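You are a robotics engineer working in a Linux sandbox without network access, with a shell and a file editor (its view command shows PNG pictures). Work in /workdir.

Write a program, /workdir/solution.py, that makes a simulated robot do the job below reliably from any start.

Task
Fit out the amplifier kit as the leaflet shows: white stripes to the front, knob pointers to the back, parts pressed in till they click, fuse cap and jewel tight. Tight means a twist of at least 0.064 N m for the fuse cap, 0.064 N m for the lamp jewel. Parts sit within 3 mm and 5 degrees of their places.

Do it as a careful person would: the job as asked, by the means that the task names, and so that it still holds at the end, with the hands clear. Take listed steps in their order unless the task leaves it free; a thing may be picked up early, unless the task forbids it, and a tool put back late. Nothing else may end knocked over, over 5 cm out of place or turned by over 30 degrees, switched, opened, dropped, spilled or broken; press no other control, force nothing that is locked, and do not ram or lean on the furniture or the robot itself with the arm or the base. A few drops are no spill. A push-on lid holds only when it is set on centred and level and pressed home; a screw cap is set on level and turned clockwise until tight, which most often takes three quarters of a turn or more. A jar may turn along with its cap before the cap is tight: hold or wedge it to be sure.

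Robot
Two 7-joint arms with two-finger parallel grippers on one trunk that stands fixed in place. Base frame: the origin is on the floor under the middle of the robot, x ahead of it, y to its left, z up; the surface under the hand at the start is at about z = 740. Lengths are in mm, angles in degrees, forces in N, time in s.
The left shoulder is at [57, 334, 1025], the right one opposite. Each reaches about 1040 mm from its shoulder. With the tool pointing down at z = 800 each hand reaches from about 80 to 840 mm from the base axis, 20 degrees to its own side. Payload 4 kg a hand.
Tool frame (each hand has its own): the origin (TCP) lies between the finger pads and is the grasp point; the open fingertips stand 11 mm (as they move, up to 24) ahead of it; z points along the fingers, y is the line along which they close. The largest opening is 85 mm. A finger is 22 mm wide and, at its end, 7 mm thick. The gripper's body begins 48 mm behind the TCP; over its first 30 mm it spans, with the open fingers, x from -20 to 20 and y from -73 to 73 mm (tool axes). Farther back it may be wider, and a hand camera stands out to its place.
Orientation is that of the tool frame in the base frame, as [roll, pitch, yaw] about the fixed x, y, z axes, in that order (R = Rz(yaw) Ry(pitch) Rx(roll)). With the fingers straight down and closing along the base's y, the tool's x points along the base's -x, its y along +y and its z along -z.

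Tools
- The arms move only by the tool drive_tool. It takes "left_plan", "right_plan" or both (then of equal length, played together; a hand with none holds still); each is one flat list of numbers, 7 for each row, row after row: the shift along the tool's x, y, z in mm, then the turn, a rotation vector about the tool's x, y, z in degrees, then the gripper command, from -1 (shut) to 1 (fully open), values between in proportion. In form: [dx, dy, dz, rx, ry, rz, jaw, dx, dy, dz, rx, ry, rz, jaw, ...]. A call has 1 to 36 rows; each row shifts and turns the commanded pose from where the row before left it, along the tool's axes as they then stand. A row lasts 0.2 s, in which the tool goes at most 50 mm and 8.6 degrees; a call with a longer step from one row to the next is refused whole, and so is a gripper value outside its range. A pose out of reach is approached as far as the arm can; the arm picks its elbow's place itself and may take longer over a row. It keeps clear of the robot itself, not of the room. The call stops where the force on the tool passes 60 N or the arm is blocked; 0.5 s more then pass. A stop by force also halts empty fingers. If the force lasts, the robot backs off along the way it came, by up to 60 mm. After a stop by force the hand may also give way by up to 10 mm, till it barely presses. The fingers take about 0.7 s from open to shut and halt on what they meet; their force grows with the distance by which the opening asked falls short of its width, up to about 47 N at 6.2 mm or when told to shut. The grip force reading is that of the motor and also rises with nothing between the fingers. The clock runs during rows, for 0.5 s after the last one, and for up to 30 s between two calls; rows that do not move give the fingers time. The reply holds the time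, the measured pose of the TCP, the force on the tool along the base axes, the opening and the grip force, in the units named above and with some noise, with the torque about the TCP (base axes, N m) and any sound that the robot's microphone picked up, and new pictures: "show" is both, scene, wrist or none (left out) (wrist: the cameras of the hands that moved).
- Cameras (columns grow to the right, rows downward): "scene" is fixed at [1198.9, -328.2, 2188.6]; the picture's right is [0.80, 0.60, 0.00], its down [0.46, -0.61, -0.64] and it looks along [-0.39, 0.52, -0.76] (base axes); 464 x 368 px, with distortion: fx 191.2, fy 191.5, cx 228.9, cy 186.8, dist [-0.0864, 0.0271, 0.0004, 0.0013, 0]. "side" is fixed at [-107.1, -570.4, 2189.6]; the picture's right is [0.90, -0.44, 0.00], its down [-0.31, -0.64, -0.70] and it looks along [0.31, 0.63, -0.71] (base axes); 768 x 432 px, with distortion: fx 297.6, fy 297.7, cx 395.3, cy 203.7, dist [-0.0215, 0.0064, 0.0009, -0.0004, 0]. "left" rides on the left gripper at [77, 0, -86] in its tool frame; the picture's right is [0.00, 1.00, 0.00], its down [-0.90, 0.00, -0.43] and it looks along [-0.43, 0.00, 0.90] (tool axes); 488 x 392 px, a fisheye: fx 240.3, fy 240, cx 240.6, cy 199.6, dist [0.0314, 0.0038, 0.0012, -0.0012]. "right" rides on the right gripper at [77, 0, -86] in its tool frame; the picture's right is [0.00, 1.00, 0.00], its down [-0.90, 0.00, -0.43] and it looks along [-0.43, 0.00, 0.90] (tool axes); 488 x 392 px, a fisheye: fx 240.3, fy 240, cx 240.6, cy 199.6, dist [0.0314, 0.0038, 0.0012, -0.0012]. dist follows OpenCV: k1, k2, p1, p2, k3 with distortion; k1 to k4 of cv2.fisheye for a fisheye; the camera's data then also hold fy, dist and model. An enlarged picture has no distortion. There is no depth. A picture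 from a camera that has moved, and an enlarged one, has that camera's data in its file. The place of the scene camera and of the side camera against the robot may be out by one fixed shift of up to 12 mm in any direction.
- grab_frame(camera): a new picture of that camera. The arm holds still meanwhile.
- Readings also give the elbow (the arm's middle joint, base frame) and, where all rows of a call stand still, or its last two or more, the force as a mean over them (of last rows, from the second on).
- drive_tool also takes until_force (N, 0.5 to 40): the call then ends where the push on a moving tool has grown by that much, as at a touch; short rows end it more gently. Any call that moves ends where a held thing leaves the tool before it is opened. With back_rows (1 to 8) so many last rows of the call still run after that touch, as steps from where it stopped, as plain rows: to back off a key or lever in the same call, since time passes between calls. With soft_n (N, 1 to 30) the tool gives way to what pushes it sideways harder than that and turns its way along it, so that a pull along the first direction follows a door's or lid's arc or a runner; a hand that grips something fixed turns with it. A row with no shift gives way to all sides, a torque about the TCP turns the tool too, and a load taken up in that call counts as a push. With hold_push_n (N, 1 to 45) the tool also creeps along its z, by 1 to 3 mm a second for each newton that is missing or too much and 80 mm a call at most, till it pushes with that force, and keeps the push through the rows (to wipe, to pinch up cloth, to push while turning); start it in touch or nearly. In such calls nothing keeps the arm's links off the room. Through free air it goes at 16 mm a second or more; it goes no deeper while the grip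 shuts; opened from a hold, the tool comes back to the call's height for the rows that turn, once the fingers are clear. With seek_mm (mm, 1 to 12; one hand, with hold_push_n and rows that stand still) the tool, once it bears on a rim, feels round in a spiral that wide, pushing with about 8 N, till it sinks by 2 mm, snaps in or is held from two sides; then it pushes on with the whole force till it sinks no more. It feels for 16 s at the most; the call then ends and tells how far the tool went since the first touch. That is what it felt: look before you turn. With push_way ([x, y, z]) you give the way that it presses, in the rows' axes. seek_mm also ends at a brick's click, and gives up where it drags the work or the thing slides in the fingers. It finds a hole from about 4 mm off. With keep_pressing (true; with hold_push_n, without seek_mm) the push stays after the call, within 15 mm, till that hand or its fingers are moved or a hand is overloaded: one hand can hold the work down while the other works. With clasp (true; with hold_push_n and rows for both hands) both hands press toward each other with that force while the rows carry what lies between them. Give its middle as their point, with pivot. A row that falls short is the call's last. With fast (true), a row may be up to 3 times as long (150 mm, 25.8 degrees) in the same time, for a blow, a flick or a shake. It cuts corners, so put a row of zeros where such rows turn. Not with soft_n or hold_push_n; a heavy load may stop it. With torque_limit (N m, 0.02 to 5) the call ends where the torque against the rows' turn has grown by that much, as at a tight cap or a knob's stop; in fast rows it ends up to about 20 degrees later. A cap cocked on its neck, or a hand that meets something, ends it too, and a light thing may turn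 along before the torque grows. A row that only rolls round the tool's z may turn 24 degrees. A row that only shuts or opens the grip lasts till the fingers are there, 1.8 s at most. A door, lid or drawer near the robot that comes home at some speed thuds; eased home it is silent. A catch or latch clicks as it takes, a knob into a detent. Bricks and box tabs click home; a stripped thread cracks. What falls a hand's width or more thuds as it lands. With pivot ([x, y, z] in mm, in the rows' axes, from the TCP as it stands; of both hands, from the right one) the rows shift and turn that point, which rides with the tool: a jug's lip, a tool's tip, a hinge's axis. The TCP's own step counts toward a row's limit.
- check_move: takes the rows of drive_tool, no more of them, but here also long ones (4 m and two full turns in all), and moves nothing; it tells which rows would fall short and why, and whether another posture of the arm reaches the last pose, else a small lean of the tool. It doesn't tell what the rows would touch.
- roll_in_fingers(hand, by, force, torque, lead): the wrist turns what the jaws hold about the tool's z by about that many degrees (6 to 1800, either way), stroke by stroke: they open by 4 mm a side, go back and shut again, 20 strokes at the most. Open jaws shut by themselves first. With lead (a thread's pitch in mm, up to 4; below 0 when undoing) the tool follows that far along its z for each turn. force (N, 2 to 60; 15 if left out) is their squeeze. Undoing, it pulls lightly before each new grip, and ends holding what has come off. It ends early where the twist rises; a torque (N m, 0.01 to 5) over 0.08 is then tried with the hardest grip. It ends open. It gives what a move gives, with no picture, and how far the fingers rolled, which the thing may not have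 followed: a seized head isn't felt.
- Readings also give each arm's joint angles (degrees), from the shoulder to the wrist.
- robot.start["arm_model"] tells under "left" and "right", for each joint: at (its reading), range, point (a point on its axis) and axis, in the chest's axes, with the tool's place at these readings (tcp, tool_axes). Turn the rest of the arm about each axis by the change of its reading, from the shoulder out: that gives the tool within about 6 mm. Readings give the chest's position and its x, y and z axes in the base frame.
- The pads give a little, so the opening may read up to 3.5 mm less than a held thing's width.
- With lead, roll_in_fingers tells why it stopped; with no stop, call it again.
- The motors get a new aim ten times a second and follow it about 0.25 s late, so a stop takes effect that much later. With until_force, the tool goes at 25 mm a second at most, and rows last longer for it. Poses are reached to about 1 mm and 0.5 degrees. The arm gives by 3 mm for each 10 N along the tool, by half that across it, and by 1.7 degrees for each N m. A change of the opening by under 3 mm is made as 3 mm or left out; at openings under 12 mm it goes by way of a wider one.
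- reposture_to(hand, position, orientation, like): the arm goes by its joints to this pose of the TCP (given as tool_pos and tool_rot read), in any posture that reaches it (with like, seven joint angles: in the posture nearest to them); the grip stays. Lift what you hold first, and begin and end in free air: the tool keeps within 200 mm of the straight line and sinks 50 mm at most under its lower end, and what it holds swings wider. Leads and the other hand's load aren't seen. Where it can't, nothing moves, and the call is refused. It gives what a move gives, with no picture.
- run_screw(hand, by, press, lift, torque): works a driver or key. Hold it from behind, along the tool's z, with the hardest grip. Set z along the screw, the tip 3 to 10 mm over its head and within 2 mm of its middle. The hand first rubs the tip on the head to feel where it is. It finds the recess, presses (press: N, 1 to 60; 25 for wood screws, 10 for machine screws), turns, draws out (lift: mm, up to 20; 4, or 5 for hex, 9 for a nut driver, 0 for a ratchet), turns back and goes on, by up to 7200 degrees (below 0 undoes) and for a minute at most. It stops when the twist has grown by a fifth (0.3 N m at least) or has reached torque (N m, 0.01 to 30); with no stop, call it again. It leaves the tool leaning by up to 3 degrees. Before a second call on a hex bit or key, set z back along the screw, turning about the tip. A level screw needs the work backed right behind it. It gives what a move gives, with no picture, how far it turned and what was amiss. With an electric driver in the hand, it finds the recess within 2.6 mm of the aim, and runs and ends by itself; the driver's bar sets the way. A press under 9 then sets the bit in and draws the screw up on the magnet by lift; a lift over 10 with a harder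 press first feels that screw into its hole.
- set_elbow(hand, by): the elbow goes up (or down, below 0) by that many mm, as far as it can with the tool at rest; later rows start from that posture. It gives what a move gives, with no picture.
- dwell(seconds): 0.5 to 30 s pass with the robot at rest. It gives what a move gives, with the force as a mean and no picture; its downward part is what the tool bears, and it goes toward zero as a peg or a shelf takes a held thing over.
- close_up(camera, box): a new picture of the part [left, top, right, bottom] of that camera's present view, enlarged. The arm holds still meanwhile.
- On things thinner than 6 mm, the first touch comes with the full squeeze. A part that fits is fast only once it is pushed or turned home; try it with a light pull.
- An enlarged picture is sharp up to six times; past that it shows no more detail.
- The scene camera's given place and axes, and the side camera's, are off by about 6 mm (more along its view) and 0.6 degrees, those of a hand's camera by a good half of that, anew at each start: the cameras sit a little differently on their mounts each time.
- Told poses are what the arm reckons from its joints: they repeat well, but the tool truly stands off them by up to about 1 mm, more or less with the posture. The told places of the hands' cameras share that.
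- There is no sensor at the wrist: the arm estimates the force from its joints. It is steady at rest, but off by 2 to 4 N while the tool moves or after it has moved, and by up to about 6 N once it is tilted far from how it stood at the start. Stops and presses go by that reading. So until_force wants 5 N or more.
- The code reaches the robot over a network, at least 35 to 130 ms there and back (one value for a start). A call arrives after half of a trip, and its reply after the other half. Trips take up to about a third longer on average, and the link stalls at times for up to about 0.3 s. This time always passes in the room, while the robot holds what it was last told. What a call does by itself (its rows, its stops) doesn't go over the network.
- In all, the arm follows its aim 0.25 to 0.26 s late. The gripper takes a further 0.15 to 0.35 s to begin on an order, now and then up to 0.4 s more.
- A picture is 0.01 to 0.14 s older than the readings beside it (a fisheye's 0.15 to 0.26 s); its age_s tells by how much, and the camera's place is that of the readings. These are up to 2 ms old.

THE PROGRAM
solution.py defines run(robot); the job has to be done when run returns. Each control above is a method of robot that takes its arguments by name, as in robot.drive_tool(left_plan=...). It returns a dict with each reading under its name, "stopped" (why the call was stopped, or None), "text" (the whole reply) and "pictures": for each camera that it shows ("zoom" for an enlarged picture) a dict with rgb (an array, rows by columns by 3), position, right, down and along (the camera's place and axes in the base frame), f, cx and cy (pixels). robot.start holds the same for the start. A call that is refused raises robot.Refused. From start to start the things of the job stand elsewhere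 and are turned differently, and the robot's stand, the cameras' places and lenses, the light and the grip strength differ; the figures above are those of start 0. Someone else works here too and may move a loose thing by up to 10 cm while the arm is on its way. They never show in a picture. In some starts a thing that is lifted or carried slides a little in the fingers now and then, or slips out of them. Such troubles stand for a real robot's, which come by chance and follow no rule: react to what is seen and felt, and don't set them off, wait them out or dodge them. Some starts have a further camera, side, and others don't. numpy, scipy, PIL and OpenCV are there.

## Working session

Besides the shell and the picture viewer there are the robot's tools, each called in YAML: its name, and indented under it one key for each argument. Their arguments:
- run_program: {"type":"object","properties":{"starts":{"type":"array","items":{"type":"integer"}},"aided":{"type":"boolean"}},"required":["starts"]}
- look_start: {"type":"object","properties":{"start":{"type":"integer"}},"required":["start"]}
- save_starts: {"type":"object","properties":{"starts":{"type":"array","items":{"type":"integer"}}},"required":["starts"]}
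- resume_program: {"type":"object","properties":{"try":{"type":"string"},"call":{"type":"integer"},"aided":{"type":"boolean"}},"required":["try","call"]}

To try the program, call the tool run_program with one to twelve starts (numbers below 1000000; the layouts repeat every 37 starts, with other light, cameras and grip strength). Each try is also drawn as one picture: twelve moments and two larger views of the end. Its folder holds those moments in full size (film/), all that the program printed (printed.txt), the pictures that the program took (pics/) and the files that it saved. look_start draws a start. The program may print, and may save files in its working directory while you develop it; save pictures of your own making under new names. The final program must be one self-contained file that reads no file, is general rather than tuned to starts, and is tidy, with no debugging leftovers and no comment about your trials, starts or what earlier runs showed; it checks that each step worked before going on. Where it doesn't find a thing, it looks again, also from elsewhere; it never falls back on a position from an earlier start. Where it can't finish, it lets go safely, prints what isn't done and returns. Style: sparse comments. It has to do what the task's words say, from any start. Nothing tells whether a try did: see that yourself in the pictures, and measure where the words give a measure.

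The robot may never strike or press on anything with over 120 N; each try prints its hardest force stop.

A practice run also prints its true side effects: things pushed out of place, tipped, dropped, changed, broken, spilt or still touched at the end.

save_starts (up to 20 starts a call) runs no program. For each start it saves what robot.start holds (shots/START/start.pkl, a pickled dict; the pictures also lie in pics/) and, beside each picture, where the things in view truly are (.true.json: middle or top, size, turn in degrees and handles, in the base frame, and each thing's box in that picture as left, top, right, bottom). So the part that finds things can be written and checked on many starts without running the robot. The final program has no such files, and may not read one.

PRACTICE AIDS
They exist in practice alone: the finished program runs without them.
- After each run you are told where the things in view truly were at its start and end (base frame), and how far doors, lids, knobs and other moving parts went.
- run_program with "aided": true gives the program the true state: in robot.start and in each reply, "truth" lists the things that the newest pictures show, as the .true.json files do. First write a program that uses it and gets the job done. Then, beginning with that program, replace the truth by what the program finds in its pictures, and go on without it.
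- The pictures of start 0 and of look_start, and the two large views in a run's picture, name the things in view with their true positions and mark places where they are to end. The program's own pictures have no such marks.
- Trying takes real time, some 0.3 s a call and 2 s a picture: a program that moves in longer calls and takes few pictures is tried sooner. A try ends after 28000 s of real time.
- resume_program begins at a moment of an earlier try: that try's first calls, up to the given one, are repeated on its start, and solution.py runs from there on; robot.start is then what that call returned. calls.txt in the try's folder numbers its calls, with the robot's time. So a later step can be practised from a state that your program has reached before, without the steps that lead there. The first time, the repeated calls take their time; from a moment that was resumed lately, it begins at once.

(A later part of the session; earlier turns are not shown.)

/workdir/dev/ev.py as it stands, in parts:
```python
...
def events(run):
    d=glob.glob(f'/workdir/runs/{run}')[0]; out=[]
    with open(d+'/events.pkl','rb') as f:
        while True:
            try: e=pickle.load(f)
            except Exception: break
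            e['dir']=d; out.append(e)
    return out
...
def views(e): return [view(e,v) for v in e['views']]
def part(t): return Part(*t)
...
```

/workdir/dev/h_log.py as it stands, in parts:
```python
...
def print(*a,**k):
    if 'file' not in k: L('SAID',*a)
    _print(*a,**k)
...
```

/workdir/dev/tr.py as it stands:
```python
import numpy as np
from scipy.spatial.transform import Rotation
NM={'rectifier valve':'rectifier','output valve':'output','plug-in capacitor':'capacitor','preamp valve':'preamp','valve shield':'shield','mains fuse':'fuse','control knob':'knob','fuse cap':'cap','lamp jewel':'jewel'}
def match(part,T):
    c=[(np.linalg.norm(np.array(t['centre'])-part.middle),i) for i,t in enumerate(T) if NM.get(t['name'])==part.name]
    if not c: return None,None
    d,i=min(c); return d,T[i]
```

run_program:
  starts: [6,18,31,25,22,4,7,30]
  aided: true

```text
start 6: the program ran to its end; ended at 4343 s after 2455 calls; force stops 0; side effects: none; picture: runs/030_start6/film.png
truly, at the start (base frame, mm): amplifier chassis middle [551.0, -118.0, 799.0], turned 79.0 degrees; mains fuse middle [542.0, -386.0, 762.0], turned -93.0 degrees; output valve middle [730.0, 321.0, 758.0], turned 5.0 degrees; output valve middle [676.0, 149.0, 795.0], turned -125.0 degrees; rectifier valve middle [676.0, 215.0, 797.0], turned -40.0 degrees; plug-in capacitor middle [610.0, 281.0, 782.0], turned -105.0 degrees; plug-in capacitor middle [610.0, 149.0, 782.0], turned -60.0 degrees; preamp valve middle [610.0, 215.0, 781.0], turned -140.0 degrees; preamp valve middle [544.0, 281.0, 781.0], turned -80.0 degrees; preamp valve middle [493.0, 253.0, 754.0], turned -4.0 degrees; preamp valve middle [544.0, 149.0, 781.0], turned -115.0 degrees;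 valve shield middle [674.0, -392.0, 786.0], turned -93.0 degrees; valve shield middle [670.0, -458.0, 786.0], turned -93.0 degrees; valve shield middle [667.0, -524.0, 786.0], turned -93.0 degrees; valve shield middle [601.0, -521.0, 786.0], turned -93.0 degrees; control knob middle [610.0, -385.0, 755.0], turned -68.0 degrees
truly, at the end (base frame, mm): amplifier chassis middle [551.0, -118.0, 799.0], turned 79.0 degrees; mains fuse middle [590.0, -290.0, 812.0], turned -134.0 degrees; output valve middle [375.0, 248.0, 759.0], turned 77.0 degrees; output valve middle [488.0, -106.0, 847.0], turned 77.0 degrees; rectifier valve middle [475.0, -177.0, 850.0], turned 79.0 degrees; plug-in capacitor middle [588.0, 38.0, 835.0], turned 79.0 degrees; plug-in capacitor middle [529.0, -276.0, 835.0], turned 79.0 degrees; preamp valve middle [572.0, -30.0, 834.0], turned 79.0 degrees; preamp valve middle [549.0, -148.0, 834.0], turned 81.0 degrees; preamp valve middle [560.0, -89.0, 834.0], turned 78.0 degrees; preamp valve middle [538.0, -207.0, 834.0], turned 78.0 degrees; valve shield middle [549.0, -148.0, 836.0], turned -102.0 degrees; valve shield middle [572.0, -30.0, 836.0], turned -95.0 degrees; valve shield middle [560.0, -89.0, 836.0], turned -104.0 degrees; valve shield middle [538.0, -207.0, 836.0], turned -109.0 degrees; control knob middle [632.0, -42.0, 807.0], turned 81.0 degrees
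output: it does not go in
output: it does not go in
output: it does not go in
output: it does not go in
output: it does not go in
output: it does not go in
output: its mark is not to be seen
output: its mark is not to be seen
capacitor: its mark is not to be seen
capacitor: its mark is not to be seen
capacitor: it is not where it was
preamp: it is not where it was
preamp: it is not where it was
preamp: no grip reaches it
shield: the right hand was stopped: stopped in row 7 (right hand): the held thing left the tool; the commanded pose is now the measured one
Not done: the output at 72, 64 mm on the chassis

start 18: the program ran to its end; ended at 3971 s after 2418 calls; force stops 0; side effects: none; picture: runs/030_start18/film.png
truly, at the start (base frame, mm): amplifier chassis middle [579.0, 146.0, 799.0], turned 173.0 degrees; output valve middle [726.0, 481.0, 795.0], turned -70.0 degrees; output valve middle [726.0, 349.0, 795.0], turned -125.0 degrees; rectifier valve middle [726.0, 415.0, 797.0], turned -40.0 degrees; plug-in capacitor middle [660.0, 481.0, 782.0], turned -105.0 degrees; plug-in capacitor middle [660.0, 349.0, 782.0], turned -60.0 degrees; preamp valve middle [540.0, 351.0, 754.0], turned -10.0 degrees; preamp valve middle [539.0, 490.0, 754.0], turned -6.0 degrees; preamp valve middle [594.0, 415.0, 781.0], turned -50.0 degrees; preamp valve middle [594.0, 349.0, 781.0], turned -115.0 degrees; valve shield middle [720.0, -175.0, 786.0], turned -84.0 degrees; valve shield middle [727.0, -241.0, 786.0], turned -84.0 degrees; valve shield middle [743.0, -315.0, 786.0], turned -4.0 degrees; valve shield middle [668.0, -313.0, 786.0], turned -84.0 degrees; control knob middle [656.0, -178.0, 755.0], turned -59.0 degrees; control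 knob middle [670.0, -219.0, 755.0], turned -124.0 degrees
truly, at the end (base frame, mm): amplifier chassis middle [579.0, 146.0, 799.0], turned 173.0 degrees; output valve middle [500.0, 91.0, 847.0], turned 172.0 degrees; output valve middle [571.0, 82.0, 847.0], turned 174.0 degrees; rectifier valve middle [643.0, 73.0, 850.0], turned 180.0 degrees; plug-in capacitor middle [421.0, 173.0, 835.0], turned 174.0 degrees; plug-in capacitor middle [739.0, 134.0, 835.0], turned 173.0 degrees; preamp valve middle [550.0, 154.0, 834.0], turned 173.0 degrees; preamp valve middle [490.0, 160.0, 834.0], turned 173.0 degrees; preamp valve middle [669.0, 139.0, 834.0], turned 176.0 degrees; preamp valve middle [609.0, 146.0, 834.0], turned 174.0 degrees; valve shield middle [609.0, 146.0, 836.0], turned 1.0 degrees; valve shield middle [669.0, 139.0, 836.0], turned 7.0 degrees; valve shield middle [490.0, 160.0, 836.0], turned 78.0 degrees; valve shield middle [550.0, 153.0, 837.0], turned 9.0 degrees; control knob middle [497.0, 222.0, 807.0], turned 171.0 degrees; control knob middle [617.0, 208.0, 807.0], turned 173.0 degrees
rectifier: the fingers met something on the way down
rectifier: none is to be seen
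rectifier: none is to be seen
rectifier: none is to be seen
rectifier: none is to be seen
rectifier: none is to be seen
rectifier: none is to be seen
rectifier: none is to be seen
preamp: it is not where it was
Not done: the rectifier at -72, 64 mm on the chassis

start 31: the program ran to its end; ended at 2131 s after 1304 calls; force stops 0; side effects: none; picture: runs/030_start31/film.png
truly, at the start (base frame, mm): amplifier chassis middle [594.0, 86.0, 799.0], turned -81.0 degrees; output valve middle [676.0, 481.0, 795.0], turned -70.0 degrees; output valve middle [676.0, 349.0, 795.0], turned -125.0 degrees; rectifier valve middle [676.0, 415.0, 797.0], turned -40.0 degrees; plug-in capacitor middle [544.0, 569.0, 757.0], turned -126.0 degrees; plug-in capacitor middle [610.0, 349.0, 782.0], turned -60.0 degrees; preamp valve middle [610.0, 415.0, 781.0], turned -140.0 degrees; preamp valve middle [544.0, 481.0, 781.0], turned -80.0 degrees; preamp valve middle [489.0, 450.0, 754.0], turned -14.0 degrees; preamp valve middle [544.0, 349.0, 781.0], turned -115.0 degrees; valve shield middle [724.0, -194.0, 786.0], turned -91.0 degrees; valve shield middle [723.0, -260.0, 786.0], turned -91.0 degrees; valve shield middle [722.0, -326.0, 786.0], turned -91.0 degrees; valve shield middle [656.0, -325.0, 786.0], turned -91.0 degrees; control knob middle [660.0, -189.0, 755.0], turned -66.0 degrees; control knob middle [669.0, -231.0, 755.0], turned -131.0 degrees
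truly, at the end (base frame, mm): amplifier chassis middle [594.0, 86.0, 799.0], turned -81.0 degrees; output valve middle [657.0, 96.0, 847.0], turned -81.0 degrees; output valve middle [668.0, 25.0, 847.0], turned -82.0 degrees; rectifier valve middle [646.0, 167.0, 850.0], turned -82.0 degrees; plug-in capacitor middle [610.0, -73.0, 835.0], turned -79.0 degrees; plug-in capacitor middle [562.0, 243.0, 835.0], turned -81.0 degrees; preamp valve middle [576.0, 175.0, 834.0], turned -78.0 degrees; preamp valve middle [585.0, 115.0, 834.0], turned -82.0 degrees; preamp valve middle [603.0, -3.0, 834.0], turned -82.0 degrees; preamp valve middle [594.0, 56.0, 834.0], turned -84.0 degrees; valve shield middle [603.0, -3.0, 836.0], turned 103.0 degrees; valve shield middle [585.0, 115.0, 836.0], turned -149.0 degrees; valve shield middle [594.0, 56.0, 836.0], turned 100.0 degrees; valve shield middle [576.0, 175.0, 836.0], turned 143.0 degrees; control knob middle [542.0, -13.0, 807.0], turned -81.0 degrees; control knob middle [524.0, 106.0, 807.0], turned -82.0 degrees
preamp: the fingers met something on the way down
fuse: it is not where it was

start 25: the program ran to its end; ended at 1964 s after 1143 calls; force stops 0; side effects: none; picture: runs/030_start25/film.png
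truly, at the start (base frame, mm): amplifier chassis middle [560.0, -78.0, 799.0], turned -96.0 degrees; mains fuse middle [607.0, -347.0, 762.0], turned -92.0 degrees; output valve middle [726.0, 331.0, 795.0], turned -70.0 degrees; output valve middle [742.0, 146.0, 758.0], turned 85.0 degrees; rectifier valve middle [726.0, 265.0, 797.0], turned -40.0 degrees; plug-in capacitor middle [660.0, 331.0, 782.0], turned -105.0 degrees; plug-in capacitor middle [660.0, 199.0, 782.0], turned -60.0 degrees; preamp valve middle [660.0, 265.0, 781.0], turned -140.0 degrees; preamp valve middle [594.0, 331.0, 781.0], turned -80.0 degrees; preamp valve middle [658.0, 419.0, 754.0], turned 65.0 degrees; preamp valve middle [594.0, 199.0, 781.0], turned -115.0 degrees; valve shield middle [739.0, -352.0, 786.0], turned -92.0 degrees; valve shield middle [736.0, -418.0, 786.0], turned -92.0 degrees; valve shield middle [733.0, -484.0, 786.0], turned -92.0 degrees; valve shield middle [667.0, -482.0, 786.0], turned -92.0 degrees; control knob middle [675.0, -346.0, 755.0], turned -67.0 degrees
truly, at the end (base frame, mm): amplifier chassis middle [560.0, -78.0, 799.0], turned -96.0 degrees; mains fuse middle [508.0, 90.0, 812.0], turned 116.0 degrees; output valve middle [624.0, -85.0, 847.0], turned -96.0 degrees; output valve middle [616.0, -157.0, 847.0], turned -96.0 degrees; rectifier valve middle [631.0, -13.0, 850.0], turned -96.0 degrees; plug-in capacitor middle [536.0, -237.0, 835.0], turned -96.0 degrees; plug-in capacitor middle [569.0, 82.0, 835.0], turned -95.0 degrees; preamp valve middle [559.0, -48.0, 834.0], turned -96.0 degrees; preamp valve middle [565.0, 12.0, 834.0], turned -97.0 degrees; preamp valve middle [547.0, -167.0, 834.0], turned -97.0 degrees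; preamp valve middle [553.0, -108.0, 834.0], turned -94.0 degrees; valve shield middle [559.0, -48.0, 836.0], turned 83.0 degrees; valve shield middle [553.0, -108.0, 836.0], turned 86.0 degrees; valve shield middle [547.0, -167.0, 836.0], turned 89.0 degrees; valve shield middle [565.0, 12.0, 836.0], turned 80.0 degrees; control knob middle [485.0, -161.0, 807.0], turned -97.0 degrees

start 22: the program ran to its end; ended at 2033 s after 1233 calls; force stops 0; side effects: none; picture: runs/030_start22/film.png
truly, at the start (base frame, mm): amplifier chassis middle [687.0, 22.0, 799.0], turned -81.0 degrees; mains fuse middle [646.0, -242.0, 762.0], turned -90.0 degrees; output valve middle [776.0, 431.0, 795.0], turned -70.0 degrees; output valve middle [776.0, 299.0, 795.0], turned -125.0 degrees; rectifier valve middle [776.0, 365.0, 797.0], turned -40.0 degrees; plug-in capacitor middle [710.0, 431.0, 782.0], turned -105.0 degrees; plug-in capacitor middle [710.0, 299.0, 782.0], turned -60.0 degrees; preamp valve middle [587.0, 453.0, 754.0], turned 145.0 degrees; preamp valve middle [767.0, 509.0, 754.0], turned 83.0 degrees; preamp valve middle [644.0, 365.0, 781.0], turned -50.0 degrees; preamp valve middle [644.0, 299.0, 781.0], turned -115.0 degrees; valve shield middle [778.0, -241.0, 786.0], turned -90.0 degrees; valve shield middle [779.0, -307.0, 786.0], turned -90.0 degrees; valve shield middle [779.0, -373.0, 786.0], turned -90.0 degrees; valve shield middle [714.0, -373.0, 786.0], turned -90.0 degrees; control knob middle [714.0, -237.0, 755.0], turned -65.0 degrees
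truly, at the end (base frame, mm): amplifier chassis middle [687.0, 22.0, 799.0], turned -81.0 degrees; mains fuse middle [592.0, 171.0, 812.0], turned 140.0 degrees; output valve middle [750.0, 33.0, 847.0], turned -81.0 degrees; output valve middle [762.0, -38.0, 847.0], turned -81.0 degrees; rectifier valve middle [739.0, 104.0, 850.0], turned -80.0 degrees; plug-in capacitor middle [705.0, -137.0, 835.0], turned -80.0 degrees; plug-in capacitor middle [653.0, 179.0, 835.0], turned -83.0 degrees; preamp valve middle [698.0, -67.0, 834.0], turned -79.0 degrees; preamp valve middle [688.0, -8.0, 834.0], turned -80.0 degrees; preamp valve middle [669.0, 111.0, 834.0], turned -81.0 degrees; preamp valve middle [678.0, 51.0, 834.0], turned -81.0 degrees; valve shield middle [698.0, -67.0, 836.0], turned -51.0 degrees; valve shield middle [678.0, 51.0, 836.0], turned -91.0 degrees; valve shield middle [688.0, -8.0, 836.0], turned -39.0 degrees; valve shield middle [669.0, 111.0, 836.0], turned -145.0 degrees; control knob middle [637.0, -77.0, 807.0], turned -81.0 degrees

start 4: the program ran to its end; ended at 7880 s after 4812 calls; force stops 0; side effects: none; picture: runs/030_start4/film.png
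truly, at the start (base frame, mm): amplifier chassis middle [513.0, -77.0, 799.0], turned -93.0 degrees; mains fuse middle [532.0, -338.0, 762.0], turned -91.0 degrees; output valve middle [676.0, 331.0, 795.0], turned -70.0 degrees; output valve middle [716.0, 123.0, 758.0], turned -81.0 degrees; rectifier valve middle [676.0, 265.0, 797.0], turned -40.0 degrees; plug-in capacitor middle [610.0, 331.0, 782.0], turned -105.0 degrees; plug-in capacitor middle [543.0, 198.0, 782.0], turned -25.0 degrees; preamp valve middle [610.0, 265.0, 781.0], turned -140.0 degrees; preamp valve middle [544.0, 331.0, 781.0], turned -80.0 degrees; preamp valve middle [544.0, 265.0, 781.0], turned -50.0 degrees; preamp valve middle [484.0, 368.0, 754.0], turned 166.0 degrees; valve shield middle [722.0, -298.0, 758.0], turned -85.0 degrees; valve shield middle [663.0, -405.0, 786.0], turned -91.0 degrees; valve shield middle [662.0, -471.0, 786.0], turned -91.0 degrees; valve shield middle [596.0, -470.0, 786.0], turned -91.0 degrees; control knob middle [600.0, -334.0, 755.0], turned -66.0 degrees
truly, at the end (base frame, mm): amplifier chassis middle [513.0, -77.0, 799.0], turned -93.0 degrees; mains fuse middle [451.0, 89.0, 812.0], turned -53.0 degrees; output valve middle [577.0, -80.0, 847.0], turned -96.0 degrees; output valve middle [573.0, -152.0, 847.0], turned -93.0 degrees; rectifier valve middle [581.0, -8.0, 850.0], turned -94.0 degrees; plug-in capacitor middle [496.0, -236.0, 835.0], turned -94.0 degrees; plug-in capacitor middle [513.0, 83.0, 835.0], turned -92.0 degrees; preamp valve middle [507.0, -107.0, 834.0], turned -93.0 degrees; preamp valve middle [510.0, -46.0, 835.0], turned -91.0 degrees; preamp valve middle [514.0, 13.0, 834.0], turned -92.0 degrees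; preamp valve middle [504.0, -166.0, 834.0], turned -93.0 degrees; valve shield middle [400.0, -494.0, 780.0], turned -119.0 degrees; valve shield middle [514.0, 13.0, 836.0], turned 128.0 degrees; valve shield middle [507.0, -107.0, 836.0], turned 91.0 degrees; valve shield middle [510.0, -47.0, 836.0], turned 92.0 degrees; control knob middle [442.0, -163.0, 807.0], turned -94.0 degrees
shield: no grip reaches it
shield: no grip reaches it
shield: no grip reaches it
shield: no grip reaches it
shield: no grip reaches it
shield: no grip reaches it
shield: no grip reaches it
shield: no grip reaches it
fuse: it is not where it was
cap: the fingers met something on the way down
cap: it is not where it was
cap: none is to be seen
cap: none is to be seen
cap: none is to be seen
cap: none is to be seen
cap: none is to be seen
cap: none is to be seen
jewel: it is not where it was
knob: it is not where it was
knob: it is not where it was
knob: it is not where it was
knob: it is not where it was
Not done: the shield at 90, -4 mm on the chassis
Not done: the cap at -162, -70 mm on the chassis

start 7: the program ran to its end; ended at 2269 s after 1495 calls; force stops 0; side effects: none; picture: runs/030_start7/film.png
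truly, at the start (base frame, mm): amplifier chassis middle [621.0, -108.0, 799.0], turned 142.0 degrees; output valve middle [776.0, 281.0, 795.0], turned -70.0 degrees; output valve middle [776.0, 149.0, 795.0], turned -125.0 degrees; rectifier valve middle [776.0, 215.0, 797.0], turned -40.0 degrees; plug-in capacitor middle [710.0, 281.0, 782.0], turned -105.0 degrees; plug-in capacitor middle [710.0, 149.0, 782.0], turned -60.0 degrees; preamp valve middle [710.0, 215.0, 781.0], turned -140.0 degrees; preamp valve middle [703.0, 384.0, 754.0], turned 90.0 degrees; preamp valve middle [589.0, 246.0, 754.0], turned -31.0 degrees; preamp valve middle [644.0, 149.0, 781.0], turned -115.0 degrees; valve shield middle [775.0, -398.0, 786.0], turned -92.0 degrees; valve shield middle [773.0, -464.0, 786.0], turned -92.0 degrees; valve shield middle [770.0, -530.0, 786.0], turned -92.0 degrees; valve shield middle [715.0, -518.0, 764.0], turned 29.0 degrees; control knob middle [711.0, -392.0, 755.0], turned -67.0 degrees; control knob middle [720.0, -434.0, 755.0], turned -132.0 degrees
truly, at the end (base frame, mm): amplifier chassis middle [621.0, -108.0, 799.0], turned 142.0 degrees; output valve middle [581.0, -158.0, 847.0], turned 142.0 degrees; output valve middle [525.0, -114.0, 847.0], turned 141.0 degrees; rectifier valve middle [638.0, -203.0, 850.0], turned 142.0 degrees; plug-in capacitor middle [752.0, -201.0, 834.0], turned 143.0 degrees; plug-in capacitor middle [500.0, -3.0, 835.0], turned 142.0 degrees; preamp valve middle [647.0, -123.0, 834.0], turned 140.0 degrees; preamp valve middle [553.0, -49.0, 834.0], turned 141.0 degrees; preamp valve middle [600.0, -86.0, 834.0], turned 142.0 degrees; preamp valve middle [694.0, -161.0, 834.0], turned 142.0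 degrees; valve shield middle [694.0, -161.0, 836.0], turned -5.0 degrees; valve shield middle [647.0, -123.0, 836.0], turned -156.0 degrees; valve shield middle [600.0, -86.0, 836.0], turned -54.0 degrees; valve shield middle [553.0, -49.0, 836.0], turned -43.0 degrees; control knob middle [591.0, -1.0, 807.0], turned 141.0 degrees; control knob middle [685.0, -75.0, 807.0], turned 143.0 degrees
knob: it is not where it was

start 30: the program ran to its end; ended at 1891 s after 1200 calls; force stops 0; side effects: none; picture: runs/030_start30/film.png
truly, at the start (base frame, mm): amplifier chassis middle [514.0, -9.0, 799.0], turned -93.0 degrees; mains fuse middle [572.0, -269.0, 762.0], turned -94.0 degrees; output valve middle [662.0, 389.0, 795.0], turned -68.0 degrees; output valve middle [666.0, 257.0, 795.0], turned -123.0 degrees; rectifier valve middle [664.0, 323.0, 797.0], turned -38.0 degrees; plug-in capacitor middle [596.0, 386.0, 782.0], turned -103.0 degrees; plug-in capacitor middle [600.0, 255.0, 782.0], turned -58.0 degrees; preamp valve middle [598.0, 320.0, 781.0], turned -138.0 degrees; preamp valve middle [530.0, 384.0, 781.0], turned -78.0 degrees; preamp valve middle [532.0, 318.0, 781.0], turned -48.0 degrees; preamp valve middle [534.0, 252.0, 781.0], turned -113.0 degrees; valve shield middle [704.0, -279.0, 786.0], turned -94.0 degrees; valve shield middle [698.0, -345.0, 786.0], turned -94.0 degrees; valve shield middle [693.0, -411.0, 786.0], turned -94.0 degrees; valve shield middle [627.0, -406.0, 786.0], turned -94.0 degrees; control knob middle [640.0, -270.0, 755.0], turned -69.0 degrees
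truly, at the end (base frame, mm): amplifier chassis middle [514.0, -9.0, 799.0], turned -93.0 degrees; mains fuse middle [451.0, 156.0, 812.0], turned 122.0 degrees; output valve middle [578.0, -12.0, 847.0], turned -91.0 degrees; output valve middle [574.0, -84.0, 847.0], turned -90.0 degrees; rectifier valve middle [581.0, 61.0, 849.0], turned -92.0 degrees; plug-in capacitor middle [499.0, -168.0, 835.0], turned -92.0 degrees; plug-in capacitor middle [513.0, 151.0, 835.0], turned -94.0 degrees; preamp valve middle [508.0, -39.0, 834.0], turned -87.0 degrees; preamp valve middle [511.0, 21.0, 834.0], turned -93.0 degrees; preamp valve middle [514.0, 81.0, 835.0], turned -94.0 degrees; preamp valve middle [506.0, -99.0, 834.0], turned -93.0 degrees; valve shield middle [506.0, -99.0, 836.0], turned 92.0 degrees; valve shield middle [511.0, 21.0, 836.0], turned 85.0 degrees; valve shield middle [508.0, -39.0, 836.0], turned 93.0 degrees; valve shield middle [514.0, 81.0, 836.0], turned 75.0 degrees; control knob middle [444.0, -96.0, 807.0], turned -93.0 degrees
shield: the right hand was stopped: stopped in row 5 (right hand): the held thing left the tool; the commanded pose is now the measured one
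```

```bash
cd /workdir; for s in 6 18 31 25 22 4 7 30; do tail -1 runs/030_start$s/log.txt; done; grep -v "stroke" runs/030_start6/log.txt | sed -n 1,90p | cut -c1-190
```

```text
2455 4342.9 end 5271 cpu 134 MB 410
2418 3970.5 end 4332 cpu 240 MB 396
1304 2131.3 end 2655 cpu 62 MB 388
1143 1964.4 end 2488 cpu 52 MB 396
1233 2032.8 end 2539 cpu 60 MB 407
4812 7879.7 end 7125 cpu 573 MB 402
1495 2269.0 end 2895 cpu 59 MB 404
1200 1890.7 end 2599 cpu 37 MB 357
  67   94.8    reposture right [ 457.96   -3.1  1014.41]
 146  225.0  search ['output', 'preamp'] 16
 156  260.5  examine output 1.11->0.68 [ 465.6 -280.4  821.7] [ 0.21  0.98 -0.06] no truth
 174  292.5  examine preamp 0.80->1.26 [493.2 253.4 754.4] [ 0.11 -0.99 -0.03] err [0.2 0.4 0.4] tilt 92/92
 184  312.4  examine output 0.71->1.01 [730.  318.8 758.5] [-0.08  1.    0.  ] err [ 0.  -2.2  0.5] tilt 90/90
 184  312.4 survey [ 551. -118.]79 [610. 214.]-0 [ 604. -455.]87 missing [] fus:1.32 pre:1.20 pre:1.16 out:0.97 cap:0.93 cap:0.88 rec:0.86 pre:0.83 shi:1.26 shi:1.26 jew:1.12 kno:1.11 shi:1.
 184  312.4 LEG rectifier [676. 214. 797.] L [ 0. 20. 68.] spin 0.0 cost 0 ('rectifier', -72, 64) 233
 187  316.7   reach rectifier 0.78 moved [-0.9 -0.2  0. ] err [-0.6 -1.   0.5] tilt 0/0 dyaw -1
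 192  323.8   took w 42.5
 196  331.9   hold w 42.5 was err [ 1.7 -0.2 -0.5] tilt 0/0 dyaw -1 | turned 0.7
 197  331.9   aim [ 0.11 -0.13] fresh 5 err [ 1.7 -0.2 -0.5] tilt 0/0 dyaw -0
 202  340.5    drive until=8 [ 475.2 -177.3  870.1] F [ 2.6 -0.3  2.1] w 42.5  the force on the tool changed by as much as w
 202  340.5   set_in True off [ 0.5 -0.3  2.2]
 203  340.5   hold w 42.5 was err [1.3 0.1 0.2] tilt 1/0 dyaw 0 | turned 0.2
 204  342.9    drive hold_=25 [ 475.9 -177.2  868.6] F [-0.6  4.9 24.2] w 42.5 snap 
 205  345.1    drive hold_=5 [ 475.9 -177.1  868.6] F [ 4.  -1.1  4.3] w 42.5  
 213  360.0  mark rectifier (-72, 64) 1 err [-0.4  0.  -0.2] tilt 0/0 dyaw 1 wanted -0.8
 213  360.0 DONE ('rectifier', -72, 64)
 213  360.0 LEG output [677. 148. 795.] L [ 0. 20. 70.] spin 335.0 cost 2 ('output', 0, 64) 283
 222  374.5   reach output 1.14 moved [-0.9  0.6  0. ] err [ 0.4 -0.5 -0.3] tilt 0/0 dyaw 0
 227  383.8   took w 36.7
 234  396.5   hold w 36.7 was err [ 0.5  0.  -0.5] tilt 0/0 dyaw 1 | turned -0.3
 235  396.5   aim [ 0.15 -0.21] fresh 7 err [ 0.5  0.  -0.5] tilt 0/0 dyaw 1
 240  405.0    drive until=8 [ 488.4 -106.6  872.7] F [ 0.4 -0.3  1.3] w 36.7  the force on the tool changed by as much as w
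 240  405.0   set_in True off [0.3 0.2 1.7]
 241  405.0   hold w 36.7 was err [ 0.3  0.1 -0. ] tilt 0/0 dyaw 1 | turned 1.9
 243  408.6    drive hold_=25 [ 488.5 -106.4  871.2] F [-5.5  7.2 25.4] w 36.7 snap 
 244  410.8    drive hold_=5 [ 488.5 -106.4  871.2] F [0.1 0.5 4.2] w 36.7  
 249  417.1  mark output (0, 64) 1 err [ 0.  -0.2  0. ] tilt 0/0 dyaw -1 wanted 3.0
 249  417.1 FASTEN ('output', 0, 64) True
 255  425.2   reach output 1.15 moved [0.9 0.1 0. ] err [ 0.9 -0.1  0. ] tilt 0/0 dyaw -1
 260  434.3   took w 36.7
 262  437.7    drive hold_=5 [ 489.1 -105.9  871.5] F [ 1.  -0.1  3.9] w 36.7  
 275  458.0  mark output (0, 64) 1 err [ 0.  -0.2  0. ] tilt 0/0 dyaw 0 wanted 2.2
 275  458.0 DONE ('output', 0, 64)
 275  458.0 DRAG output [730. 319. 758.] L [90.   -2.77 82.  ] spin 330.0 cost 166 stop [731. 306. 758.] [-0.08  1.    0.  ] 413
 284  476.6   reach output 1.46 moved [0.3 0.9 0. ] err [ 0.3 -1.3  0.5] tilt 90/90
 298  502.2  examine output 0.00->0.98 [726.4 354.4 758.5] [-0.08  1.    0.  ] err [ 0.4 -1.6  0.5] tilt 90/90
 298  502.2 DRAG output [726. 354. 758.] L [90.  0. 70.] spin 335.0 cost 63 stop [694. 302. 758.] [-0.08  1.    0.  ] 457
 304  510.9   reach output 1.29 moved [-0.1  0.9  0. ] err [ 0.2 -0.7  0.5] tilt 90/90
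 326  551.0  examine output 0.00->1.08 [689.2 352.  758.5] [-0.08  1.    0.  ] err [ 0.1 -2.   0.5] tilt 90/90
 326  551.0 LEG output [689. 352. 758.] L [-72.     8.33  70.  ] spin 180.0 cost 19 stop [677. 280. 745.] [0. 0. 1.] 508
 333  565.7   reach output 1.66 moved [0.  0.9 0. ] err [ 0.1 -1.1  0.5] tilt 90/90
 338  573.8   took w 36.7
 349  594.2    drive until=8 [676.4 292.2 833.6] F [-0.7 -3.2  3.5] w 36.7  the force on the tool changed by as much as w
 352  598.0   probe 8.3 [-0.6   0.69 -1.31]
 353  615.2    drive hold_=10 seek_=3 [676.8 296.2 833.5] F [-4.8 -3.8 10.7] w 36.4  
 354  617.4    drive hold_=4 [677.1 297.8 833.8] F [-1.3 -4.2  3.9] w 36.4  
 357  621.0   probe 6.9 [0.5  3.49 0.4 ]
 357  621.0   set_in False off [ 1.4  4.  13.8]
 365  631.7    drive until=8 [676.3 293.4 833.5] F [-1.1 -3.1  2.9] w 36.4  the force on the tool changed by as much as w
 368  635.3   probe 7.9 [0.71 1.9  0.21]
 369  652.5    drive hold_=10 seek_=6 [675.1 286.7 833.6] F [ 2.4 -2.2  9.3] w 36.4  
 370  654.7    drive hold_=4 [672.7 286.2 833.7] F [ 0.8 -2.9  3.7] w 36.4  
 373  658.3   probe 6.0 [-1.21  2.19 -1.58]
 373  658.3   set_in False off [-2.9 -7.8 13.8]
 381  669.1    drive until=8 [676.9 293.5 833.6] F [-0.7 -5.   2. ] w 36.4  the force on the tool changed by as much as w
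 384  672.7   probe 7.4 [ 0.49 -0.11  0.79]
 385  689.9    drive hold_=10 seek_=10 [675.4 287.7 833.6] F [ 2.4 -4.   9.1] w 36.4  
 386  692.1    drive hold_=4 [673.6 287.5 833.6] F [-0.1 -3.   3.6] w 36.4  
 389  695.7   probe 5.9 [-1.11  2.58 -0.71]
 389  695.7   set_in False off [-2.5 -5.7 13.9]
 392  699.7 SAID output: it does not go in
 392  699.7 RECOVER
 400  717.1    drive until=8 [687.6 377.9 772.7] F [-0.9 -0.3  1.5] w 36.4  the force on the tool changed by as much as w
 400  717.1   set_in True off [0.6 0.  0.3]
 416  738.1  chassis Frame(origin=array([ 550.89, -118.18,    0.  ]), yaw=np.float64(79.23668455555234))
 433  762.6  examine output 0.00->1.08 [689.  351.6 758.5] [-0.08  1.    0.  ] err [ 0.  -1.4  0.5] tilt 90/90
 433  762.6 LEG output [689. 352. 758.] L [72.    8.33 70.  ] spin 0.0 cost 19 stop [677. 280. 745.] [0. 0. 1.] 836
 439  770.8   reach output 1.92 moved [-0.3  1.   0. ] err [-0.2 -0.3  0.5] tilt 90/90
 444  779.4   took w 36.7
 455  799.3    drive until=8 [676.7 294.1 837.3] F [-0.7 -2.7  1. ] w 36.4  the force on the tool changed by as much as w
 458  802.9   probe 8.5 [-0.87  1.31 -0.28]
 459  820.0    drive hold_=10 seek_=3 [675.4 296.9 837.4] F [-2.1 -5.2 11.1] w 36.4  
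 460  822.2    drive hold_=4 [676.4 299.  837.3] F [-1.2 -3.8  3.7] w 36.4  
 463  825.8   probe 7.4 [-2.59  0.71 -2.49]
 463  825.8   set_in False off [-2.1  5.8 17.6]
 471  836.3    drive until=8 [676.2 293.6 837.4] F [-0.5 -2.3  1.8] w 36.4  the force on the tool changed by as much as w
 474  839.9   probe 7.6 [-0.62 -0.93 -0.62]
 475  857.1    drive hold_=10 seek_=6 [682.  293.  837.4] F [-1.9  1.1  7.9] w 36.4  
 476  859.3    drive hold_=4 [681.6 291.1 837.5] F [-2.  -0.4  4.3] w 36.4  
 479  862.8   probe 7.5 [-1.9   1.29 -2.  ]
 479  862.8   set_in False off [ 2.9 -2.3 17.5]
 487  873.4    drive until=8 [677.1 293.5 837.4] F [-0.8 -2.5  2.1] w 36.4  the force on the tool changed by as much as w
 490  877.0   probe 8.3 [-1.   0.6 -1. ]
 491  894.2    drive hold_=10 seek_=10 [676.5 286.5 837.1] F [ 2.9 -3.   8.3] w 36.4  
 492  896.4    drive hold_=4 [674.  287.  837.2] F [ 0.1 -4.   4.3] w 36.4  
 495  900.0   probe 6.4 [-2.58  0.51 -1.78]
 495  900.0   set_in False off [-3.5 -5.9 17.4]
 498  903.9 SAID output: it does not go in
```

```bash
cd /workdir; cat dev/mont.py | head -30; cat dev/draw.py; python3 - <<'E'
import sys; sys.path.insert(0,'dev')
from ev import *
E=events('030_start6')
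ims=[]
for e in E:
    if e['kind'] in('examine','reach') and 180<=e['call']<=340 and e['part'][0]=='output':
        p=part(e['part'] if e['kind']=='examine' else e['fit'])
        for v in views(e): ims.append(v.rgb)
print(len(ims))
import cv2
ims=[cv2.resize(i,(400,400)) for i in ims]
while len(ims)%4: ims.append(ims[0]*0)
Image.fromarray(np.vstack([np.hstack(ims[i:i+4]) for i in range(0,len(ims),4)])).save('dev/a.png')
E
```

```text
import cv2,numpy as np,pickle
def mont(ims,cols,size=488,out='/workdir/dev/a.png',flip=False,gain=1.0):
    t=[]
    for a in ims:
        if flip: a=a[::-1,::-1]
        h,w=a.shape[:2]; s=size/max(h,w)
        b=cv2.resize(np.ascontiguousarray(a),(int(w*s),int(h*s)),interpolation=cv2.INTER_CUBIC if s>1 else cv2.INTER_AREA)
        if b.ndim==2: b=np.dstack([b]*3)
        c=np.zeros((size,size,3),np.uint8); c[:b.shape[0],:b.shape[1]]=np.clip(b*gain,0,255); t.append(c)
    while len(t)%cols: t.append(np.zeros_like(t[0]))
    a=np.vstack([np.hstack(t[i:i+cols]) for i in range(0,len(t),cols)])
    cv2.imwrite(out,a[...,::-1])
def load(f):
    return [list(s['pictures'].values())[0] for s in pickle.load(open(f,'rb'))]
import numpy as np, cv2
from main import *
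def draw(view, items, scale=1, gain=None):
    im=view.rgb.astype(float); im=np.clip(im*(gain or 215/np.percentile(im,99)),0,255).astype(np.uint8)
    im=cv2.resize(im,None,fx=scale,fy=scale,interpolation=cv2.INTER_CUBIC)
    for it in items:
        name,foot,axis=it[:3]
        P,l,w=outline(name,view,np.array([foot],float),np.array([axis],float)); uv=(view.project(P[0])+0.5)*scale-0.5
        for (x,y),b,ww in zip(uv,l[0],w[0].sum(-1)):
            if ww<=1e-4: continue
            if b<BINS:
                a=b*np.pi/BINS; d=np.array([-np.sin(a),np.cos(a)])*2.5
                cv2.line(im,tuple(((np.r_[x,y]-d)*16).astype(int).tolist()),tuple(((np.r_[x,y]+d)*16).astype(int).tolist()),(0,255,255),1,cv2.LINE_AA,4)
            else: cv2.circle(im,(int(x),int(y)),1,(255,0,255),-1)
        if len(it)>3:
            x,y=(view.project(np.array(foot,float))+0.5)*scale; cv2.putText(im,it[3],(int(x)-20,int(y)-8),0,0.4,(255,255,0),1,cv2.LINE_AA)
    return im
11
```

View /workdir/dev/a.png

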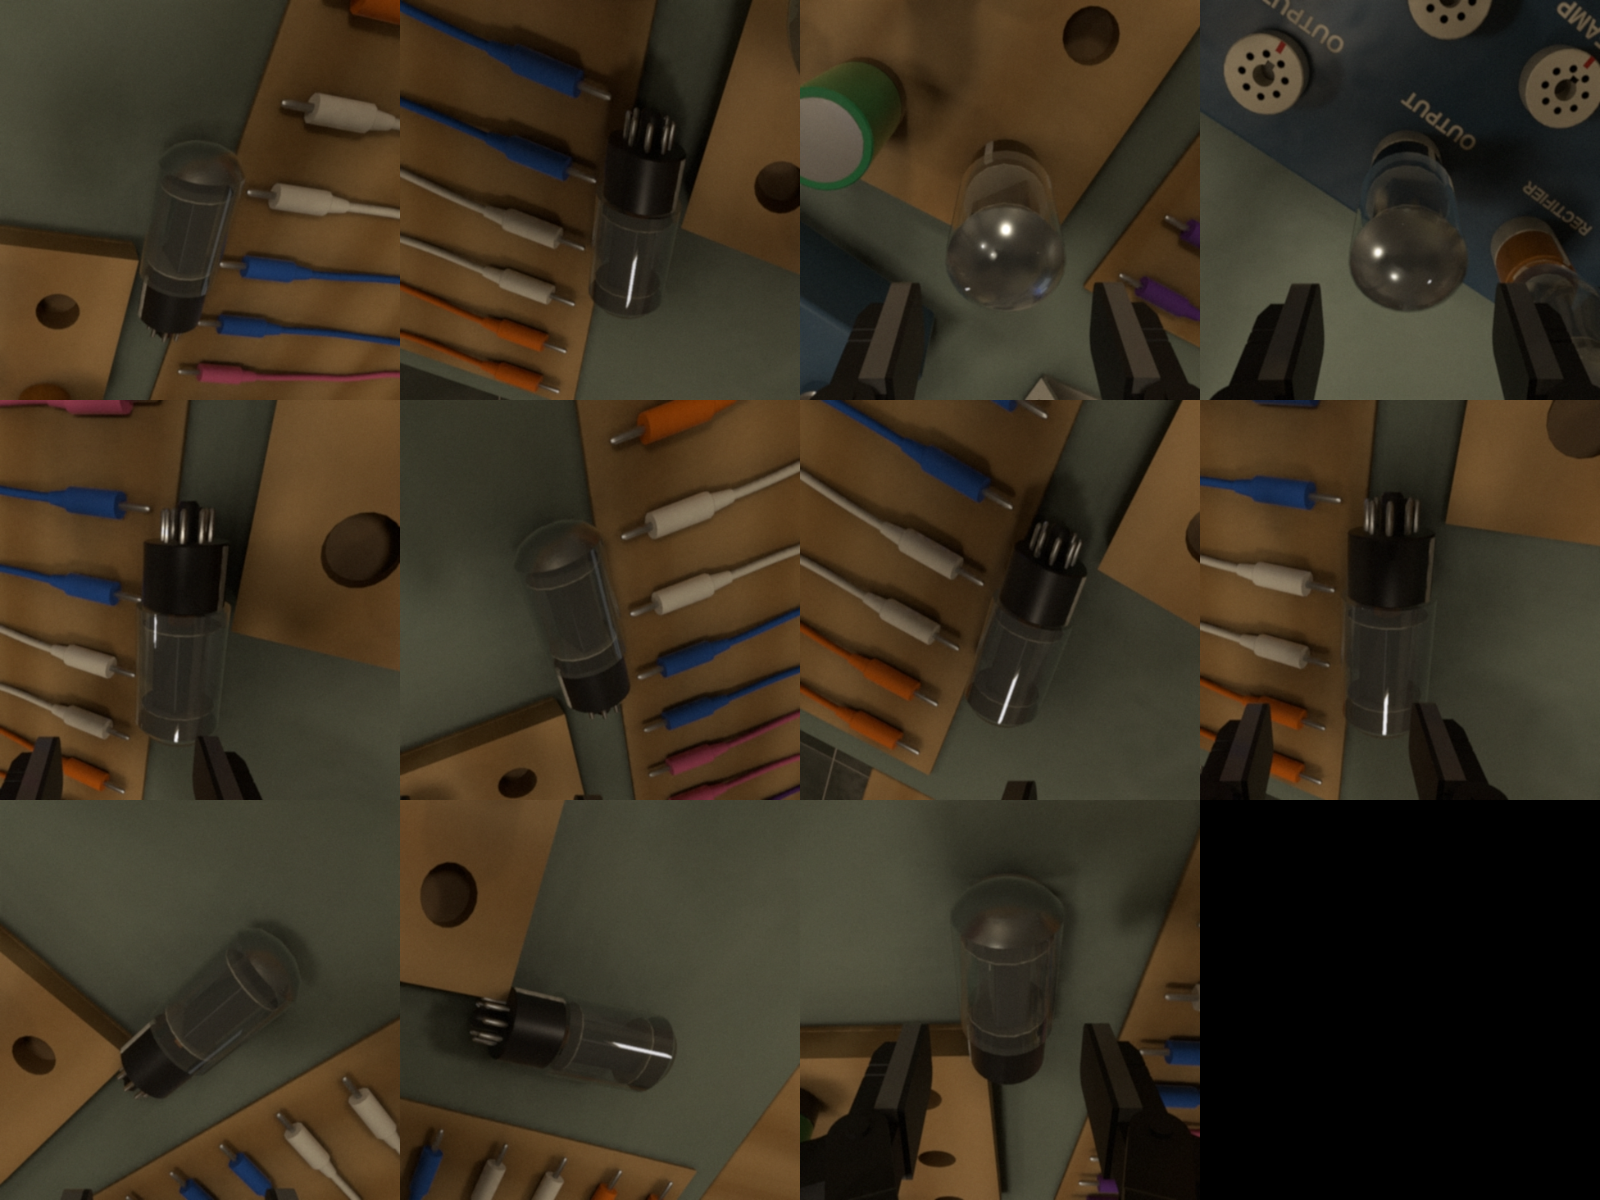

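```bash
cd /workdir; grep -v "stroke" runs/030_start6/log.txt | grep -E "SAID|examine|search|reach|FASTEN|LEG|DRAG|mark" | sed -n '30,200p' | grep -vE "LEG.*\('(knob|shield|preamp)" | cut -c1-150 | sed -n '18,90p'
```

```text
1046 1999.1 SAID output: its mark is not to be seen
1059 2020.2  examine output 0.00->0.09 [687.  292.2 794.7] [0. 0. 1.] no truth
1068 2029.6  search ['output'] 2
1080 2043.0  examine output 1.27->0.87 [772.  293.6 758.5] [ 0.88 -0.47  0.  ] err [ 2.  -1.4 -4.5] tilt 90/90
1080 2043.0 LEG output [772. 294. 758.] L [-102.      8.33   70.  ] spin 180.0 cost 58 stop [449. 270. 758.] [-1.  0.  0.] 2642
1086 2053.4   reach output 1.71 moved [-2.7  0.9  0. ] err [-0.7 -0.5 -4.5] tilt 90/90
1113 2094.4  examine output 0.00->1.20 [400.6 270.6 758.5] [-1.  0.  0.] err [ 0.6 -0.4  0.5] tilt 90/90
1113 2094.4 LEG output [401. 271. 758.] R [-72.     8.33  70.  ] spin 180.0 cost 19 stop [544. 214. 745.] [0. 0. 1.] 2693
1123 2120.2   reach output 0.82 moved [-0.6  1.8  0. ] err [0.  1.4 0.5] tilt 90/90
1213 2308.2  mark output None 5 err [ -8.7   1.  -13.3] tilt 0/0 
1213 2308.2 SAID output: its mark is not to be seen
1221 2322.0  examine output 0.00->0.85 [554.8 214.  804.6] [0. 0. 1.] err [ 1.8  1.  -3.4] tilt 0/0
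1250 2362.2  mark capacitor None 5 no truth 
1250 2362.2 SAID capacitor: its mark is not to be seen
1264 2386.8  examine capacitor 0.00->0.11 [617.1 269.3 782.5] [0. 0. 1.] no truth
1296 2432.9  mark capacitor None 5 err [15.1  4.4  0.5] tilt 0/0 
1296 2432.9 SAID capacitor: its mark is not to be seen
1306 2449.5  examine capacitor 0.00->1.12 [595.4 144.8 782.5] [0. 0. 1.] err [0.4 0.8 0.5] tilt 0/0 dyaw 0
1318 2462.9  search ['capacitor'] 2
1330 2488.0  examine capacitor 0.67->0.55 [573.3 276.6 794.5] [0. 0. 1.] err [-2.7  1.6 12.5] tilt 0/0
1404 2586.7  search ['capacitor'] 12
1417 2628.2  examine capacitor 0.99->1.24 [576.6 275.5 782.5] [0. 0. 1.] err [0.6 0.5 0.5] tilt 0/0
1423 2635.0  mark capacitor None 1 err [0.6 0.5 0.5] tilt 0/0 dyaw -0 
1423 2635.0 LEG capacitor [580. 139. 782.] R [ 4. 20. 55.] spin 325.0 cost 5 ('capacitor', -160, -8) 3229
1434 2661.0   reach capacitor 0.21 moved [3.8 1.6 0. ] err [-10.8  -3.8   0.5] tilt 0/0 dyaw 8
1434 2661.0 SAID capacitor: it is not where it was
1443 2671.7  examine capacitor 0.00->1.27 [595.7 144.  782.5] [0. 0. 1.] err [ 0.7 -0.   0.5] tilt 0/0 dyaw -0
1443 2671.7 LEG capacitor [596. 144. 782.] R [ 8. 20. 55.] spin 345.0 cost 3 ('capacitor', -160, -8) 3258
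1446 2675.2   reach capacitor 1.11 moved [-0.8  0.3  0. ] err [-0.   0.3  0.5] tilt 0/0 dyaw -0
1473 2719.5  mark capacitor (-160, -8) 1 err [-0.1 -0.9 -0.2] tilt 0/0 dyaw -0 wanted 0.3
1473 2719.5 LEG capacitor [577. 276. 782.] L [ 0. 20. 55.] spin 15.0 cost 1 ('capacitor', 160, -8) 3318
1485 2741.0   reach capacitor 0.90 moved [-0.1 -0.9  0. ] err [ 0.4 -0.4  0.5] tilt 0/0 dyaw -0
1513 2785.4  mark capacitor (160, -8) 1 err [ 0.6 -0.5 -0.2] tilt 0/0 dyaw -0 wanted 0.4
1519 2795.3  mark preamp None 1 err [-0.9 -0.1  0.5] tilt 0/0 dyaw 1 
1522 2798.1  mark preamp None 1 err [-0.7  0.5  0.5] tilt 0/0 dyaw -1 
1534 2821.9   reach preamp 1.08 moved [ 0.6 -0.3  0. ] err [-0.3 -0.4  0.5] tilt 0/0 dyaw 1
1561 2865.7  mark preamp (-90, -4) 1 err [ 0.  -0.3 -0.2] tilt 0/0 dyaw -0 wanted 1.3
1573 2890.1   reach preamp 0.22 moved [-5.3  6.1  0. ] err [-5.7  7.1  0.5] tilt 0/0 dyaw 1
1573 2890.1 SAID preamp: it is not where it was
1586 2917.9  examine preamp 0.00->0.57 [585.  210.3 781.5] [0. 0. 1.] err [-1.   1.3  0.5] tilt 0/0 dyaw -7
1597 2942.9  search ['preamp'] 2
1604 2962.6  examine preamp 0.73->0.99 [463.5 245.6 754.4] [ 0.2  -0.98 -0.03] err [-0.5 -0.4  0.4] tilt 92/92
1610 2970.3   reach preamp 1.08 moved [0.3 0.  0. ] err [-0.4  0.5  0.5] tilt 0/0 dyaw -1
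1644 3024.9  mark preamp (-30, -4) 1 err [ 0.2 -0.4 -0.2] tilt 0/0 dyaw -0 wanted -1.7
1644 3024.9 DRAG preamp [463. 246. 754.] R [90.   -4.35 30.  ] spin 35.0 cost 84 stop [429. 257. 755.] [ 0.2  -0.98 -0.03] 3632
1649 3041.1   reach preamp 1.09 moved [1.2 0.6 0. ] err [0.7 0.2 0.4] tilt 92/92
1667 3068.2  examine preamp 0.00->1.28 [460.  238.1 754.4] [ 0.17 -0.99 -0.03] err [-1.   0.1  0.4] tilt 92/92
1667 3068.2 DRAG preamp [460. 238. 754.] R [96.   -4.35 42.  ] spin 35.0 cost 82 stop [418. 267. 755.] [ 0.17 -0.99 -0.03] 3678
1672 3086.2   reach preamp 1.23 moved [0.6 0.6 0. ] err [-0.4  0.7  0.4] tilt 92/92
1692 3115.0  examine preamp 0.00->1.20 [424.2 230.9 754.4] [ 0.15 -0.99 -0.03] err [-0.8 -1.1  0.4] tilt 92/92
1692 3115.0 LEG preamp [424. 231. 754.] L [-72.     4.35  50.  ] spin 180.0 cost 21 stop [595. 144. 746.] [0. 0. 1.] 3717
1704 3142.4   reach preamp 1.26 moved [ 1.4  0.3 -0. ] err [ 0.5 -0.8  0.4] tilt 92/92
1755 3246.5  mark preamp None 2 err [-0.5 -2.3  0.5] tilt 0/0 dyaw 0 
1761 3253.2   reach preamp 1.15 moved [1.2 0.8 0. ] err [ 0.7 -1.6  0.5] tilt 0/0 dyaw 0
1791 3297.5  mark preamp (30, -4) 1 err [ 0.4 -0.5 -0.2] tilt 0/0 dyaw 1 wanted 0.4
1791 3297.5 LEG output [530. 201. 805.] L [ 0. 20. 70.] spin 45.0 cost 112 stop [529. 134. 746.] [0. 0. 1.] 3915
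1797 3309.1   reach output 0.18 moved [-5.9 -4.3  0. ] no truth
1797 3309.1 SAID preamp: it is not where it was
1810 3329.6  examine output 0.00->0.11 [523.3 198.7 804.6] [0. 0. 1.] no truth
1819 3338.8  search ['output'] 2
1831 3353.1  examine output 1.16->0.94 [373.4 248.  758.5] [ 0.97 -0.23  0.  ] err [-1.6  0.  -0.5] tilt 90/90
1831 3353.1 SAID preamp: no grip reaches it
1845 3385.2  examine preamp 0.00->0.18 [498.9 272.9 771.9] [ 0.98  0.2  -0.03] no truth
1854 3395.1  search ['preamp'] 2
1866 3408.4  examine preamp 0.86->1.40 [585.7 211.4 781.5] [0. 0. 1.] err [ 0.7 -0.6  0.5] tilt 0/0 dyaw 1
1872 3416.1   reach preamp 1.36 moved [ 0.  -0.3  0. ] err [ 0.7 -0.9  0.5] tilt 0/0 dyaw 1
1899 3458.7  mark preamp (90, -4) 1 err [-0.4 -0.5 -0.2] tilt 0/0 dyaw 1 wanted -0.5
1910 3476.8   reach shield 1.60 moved [0.6 0.1 0. ] err [0.5 0.4 0. ] tilt 0/0
1936 3522.2   reach shield 1.56 moved [ 1.7 -0.3  0. ] err [ 1.2 -0.4  0. ] tilt 0/0
1942 3533.2 SAID shield: the right hand was stopped: stopped in row 7 (right hand): the held thing left the tool; the commanded pose is now the measur
1953 3545.2  search ['shield'] 2
1965 3564.1  examine shield 1.44->1.44 [ 672.5 -452.7  786. ] [0. 0. 1.] err [-0.5  0.3  0. ] tilt 0/0
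1968 3570.4   reach shield 1.59 moved [1.4 0.6 0. ] err [-0.4 -0.1  0. ] tilt 0/0
```

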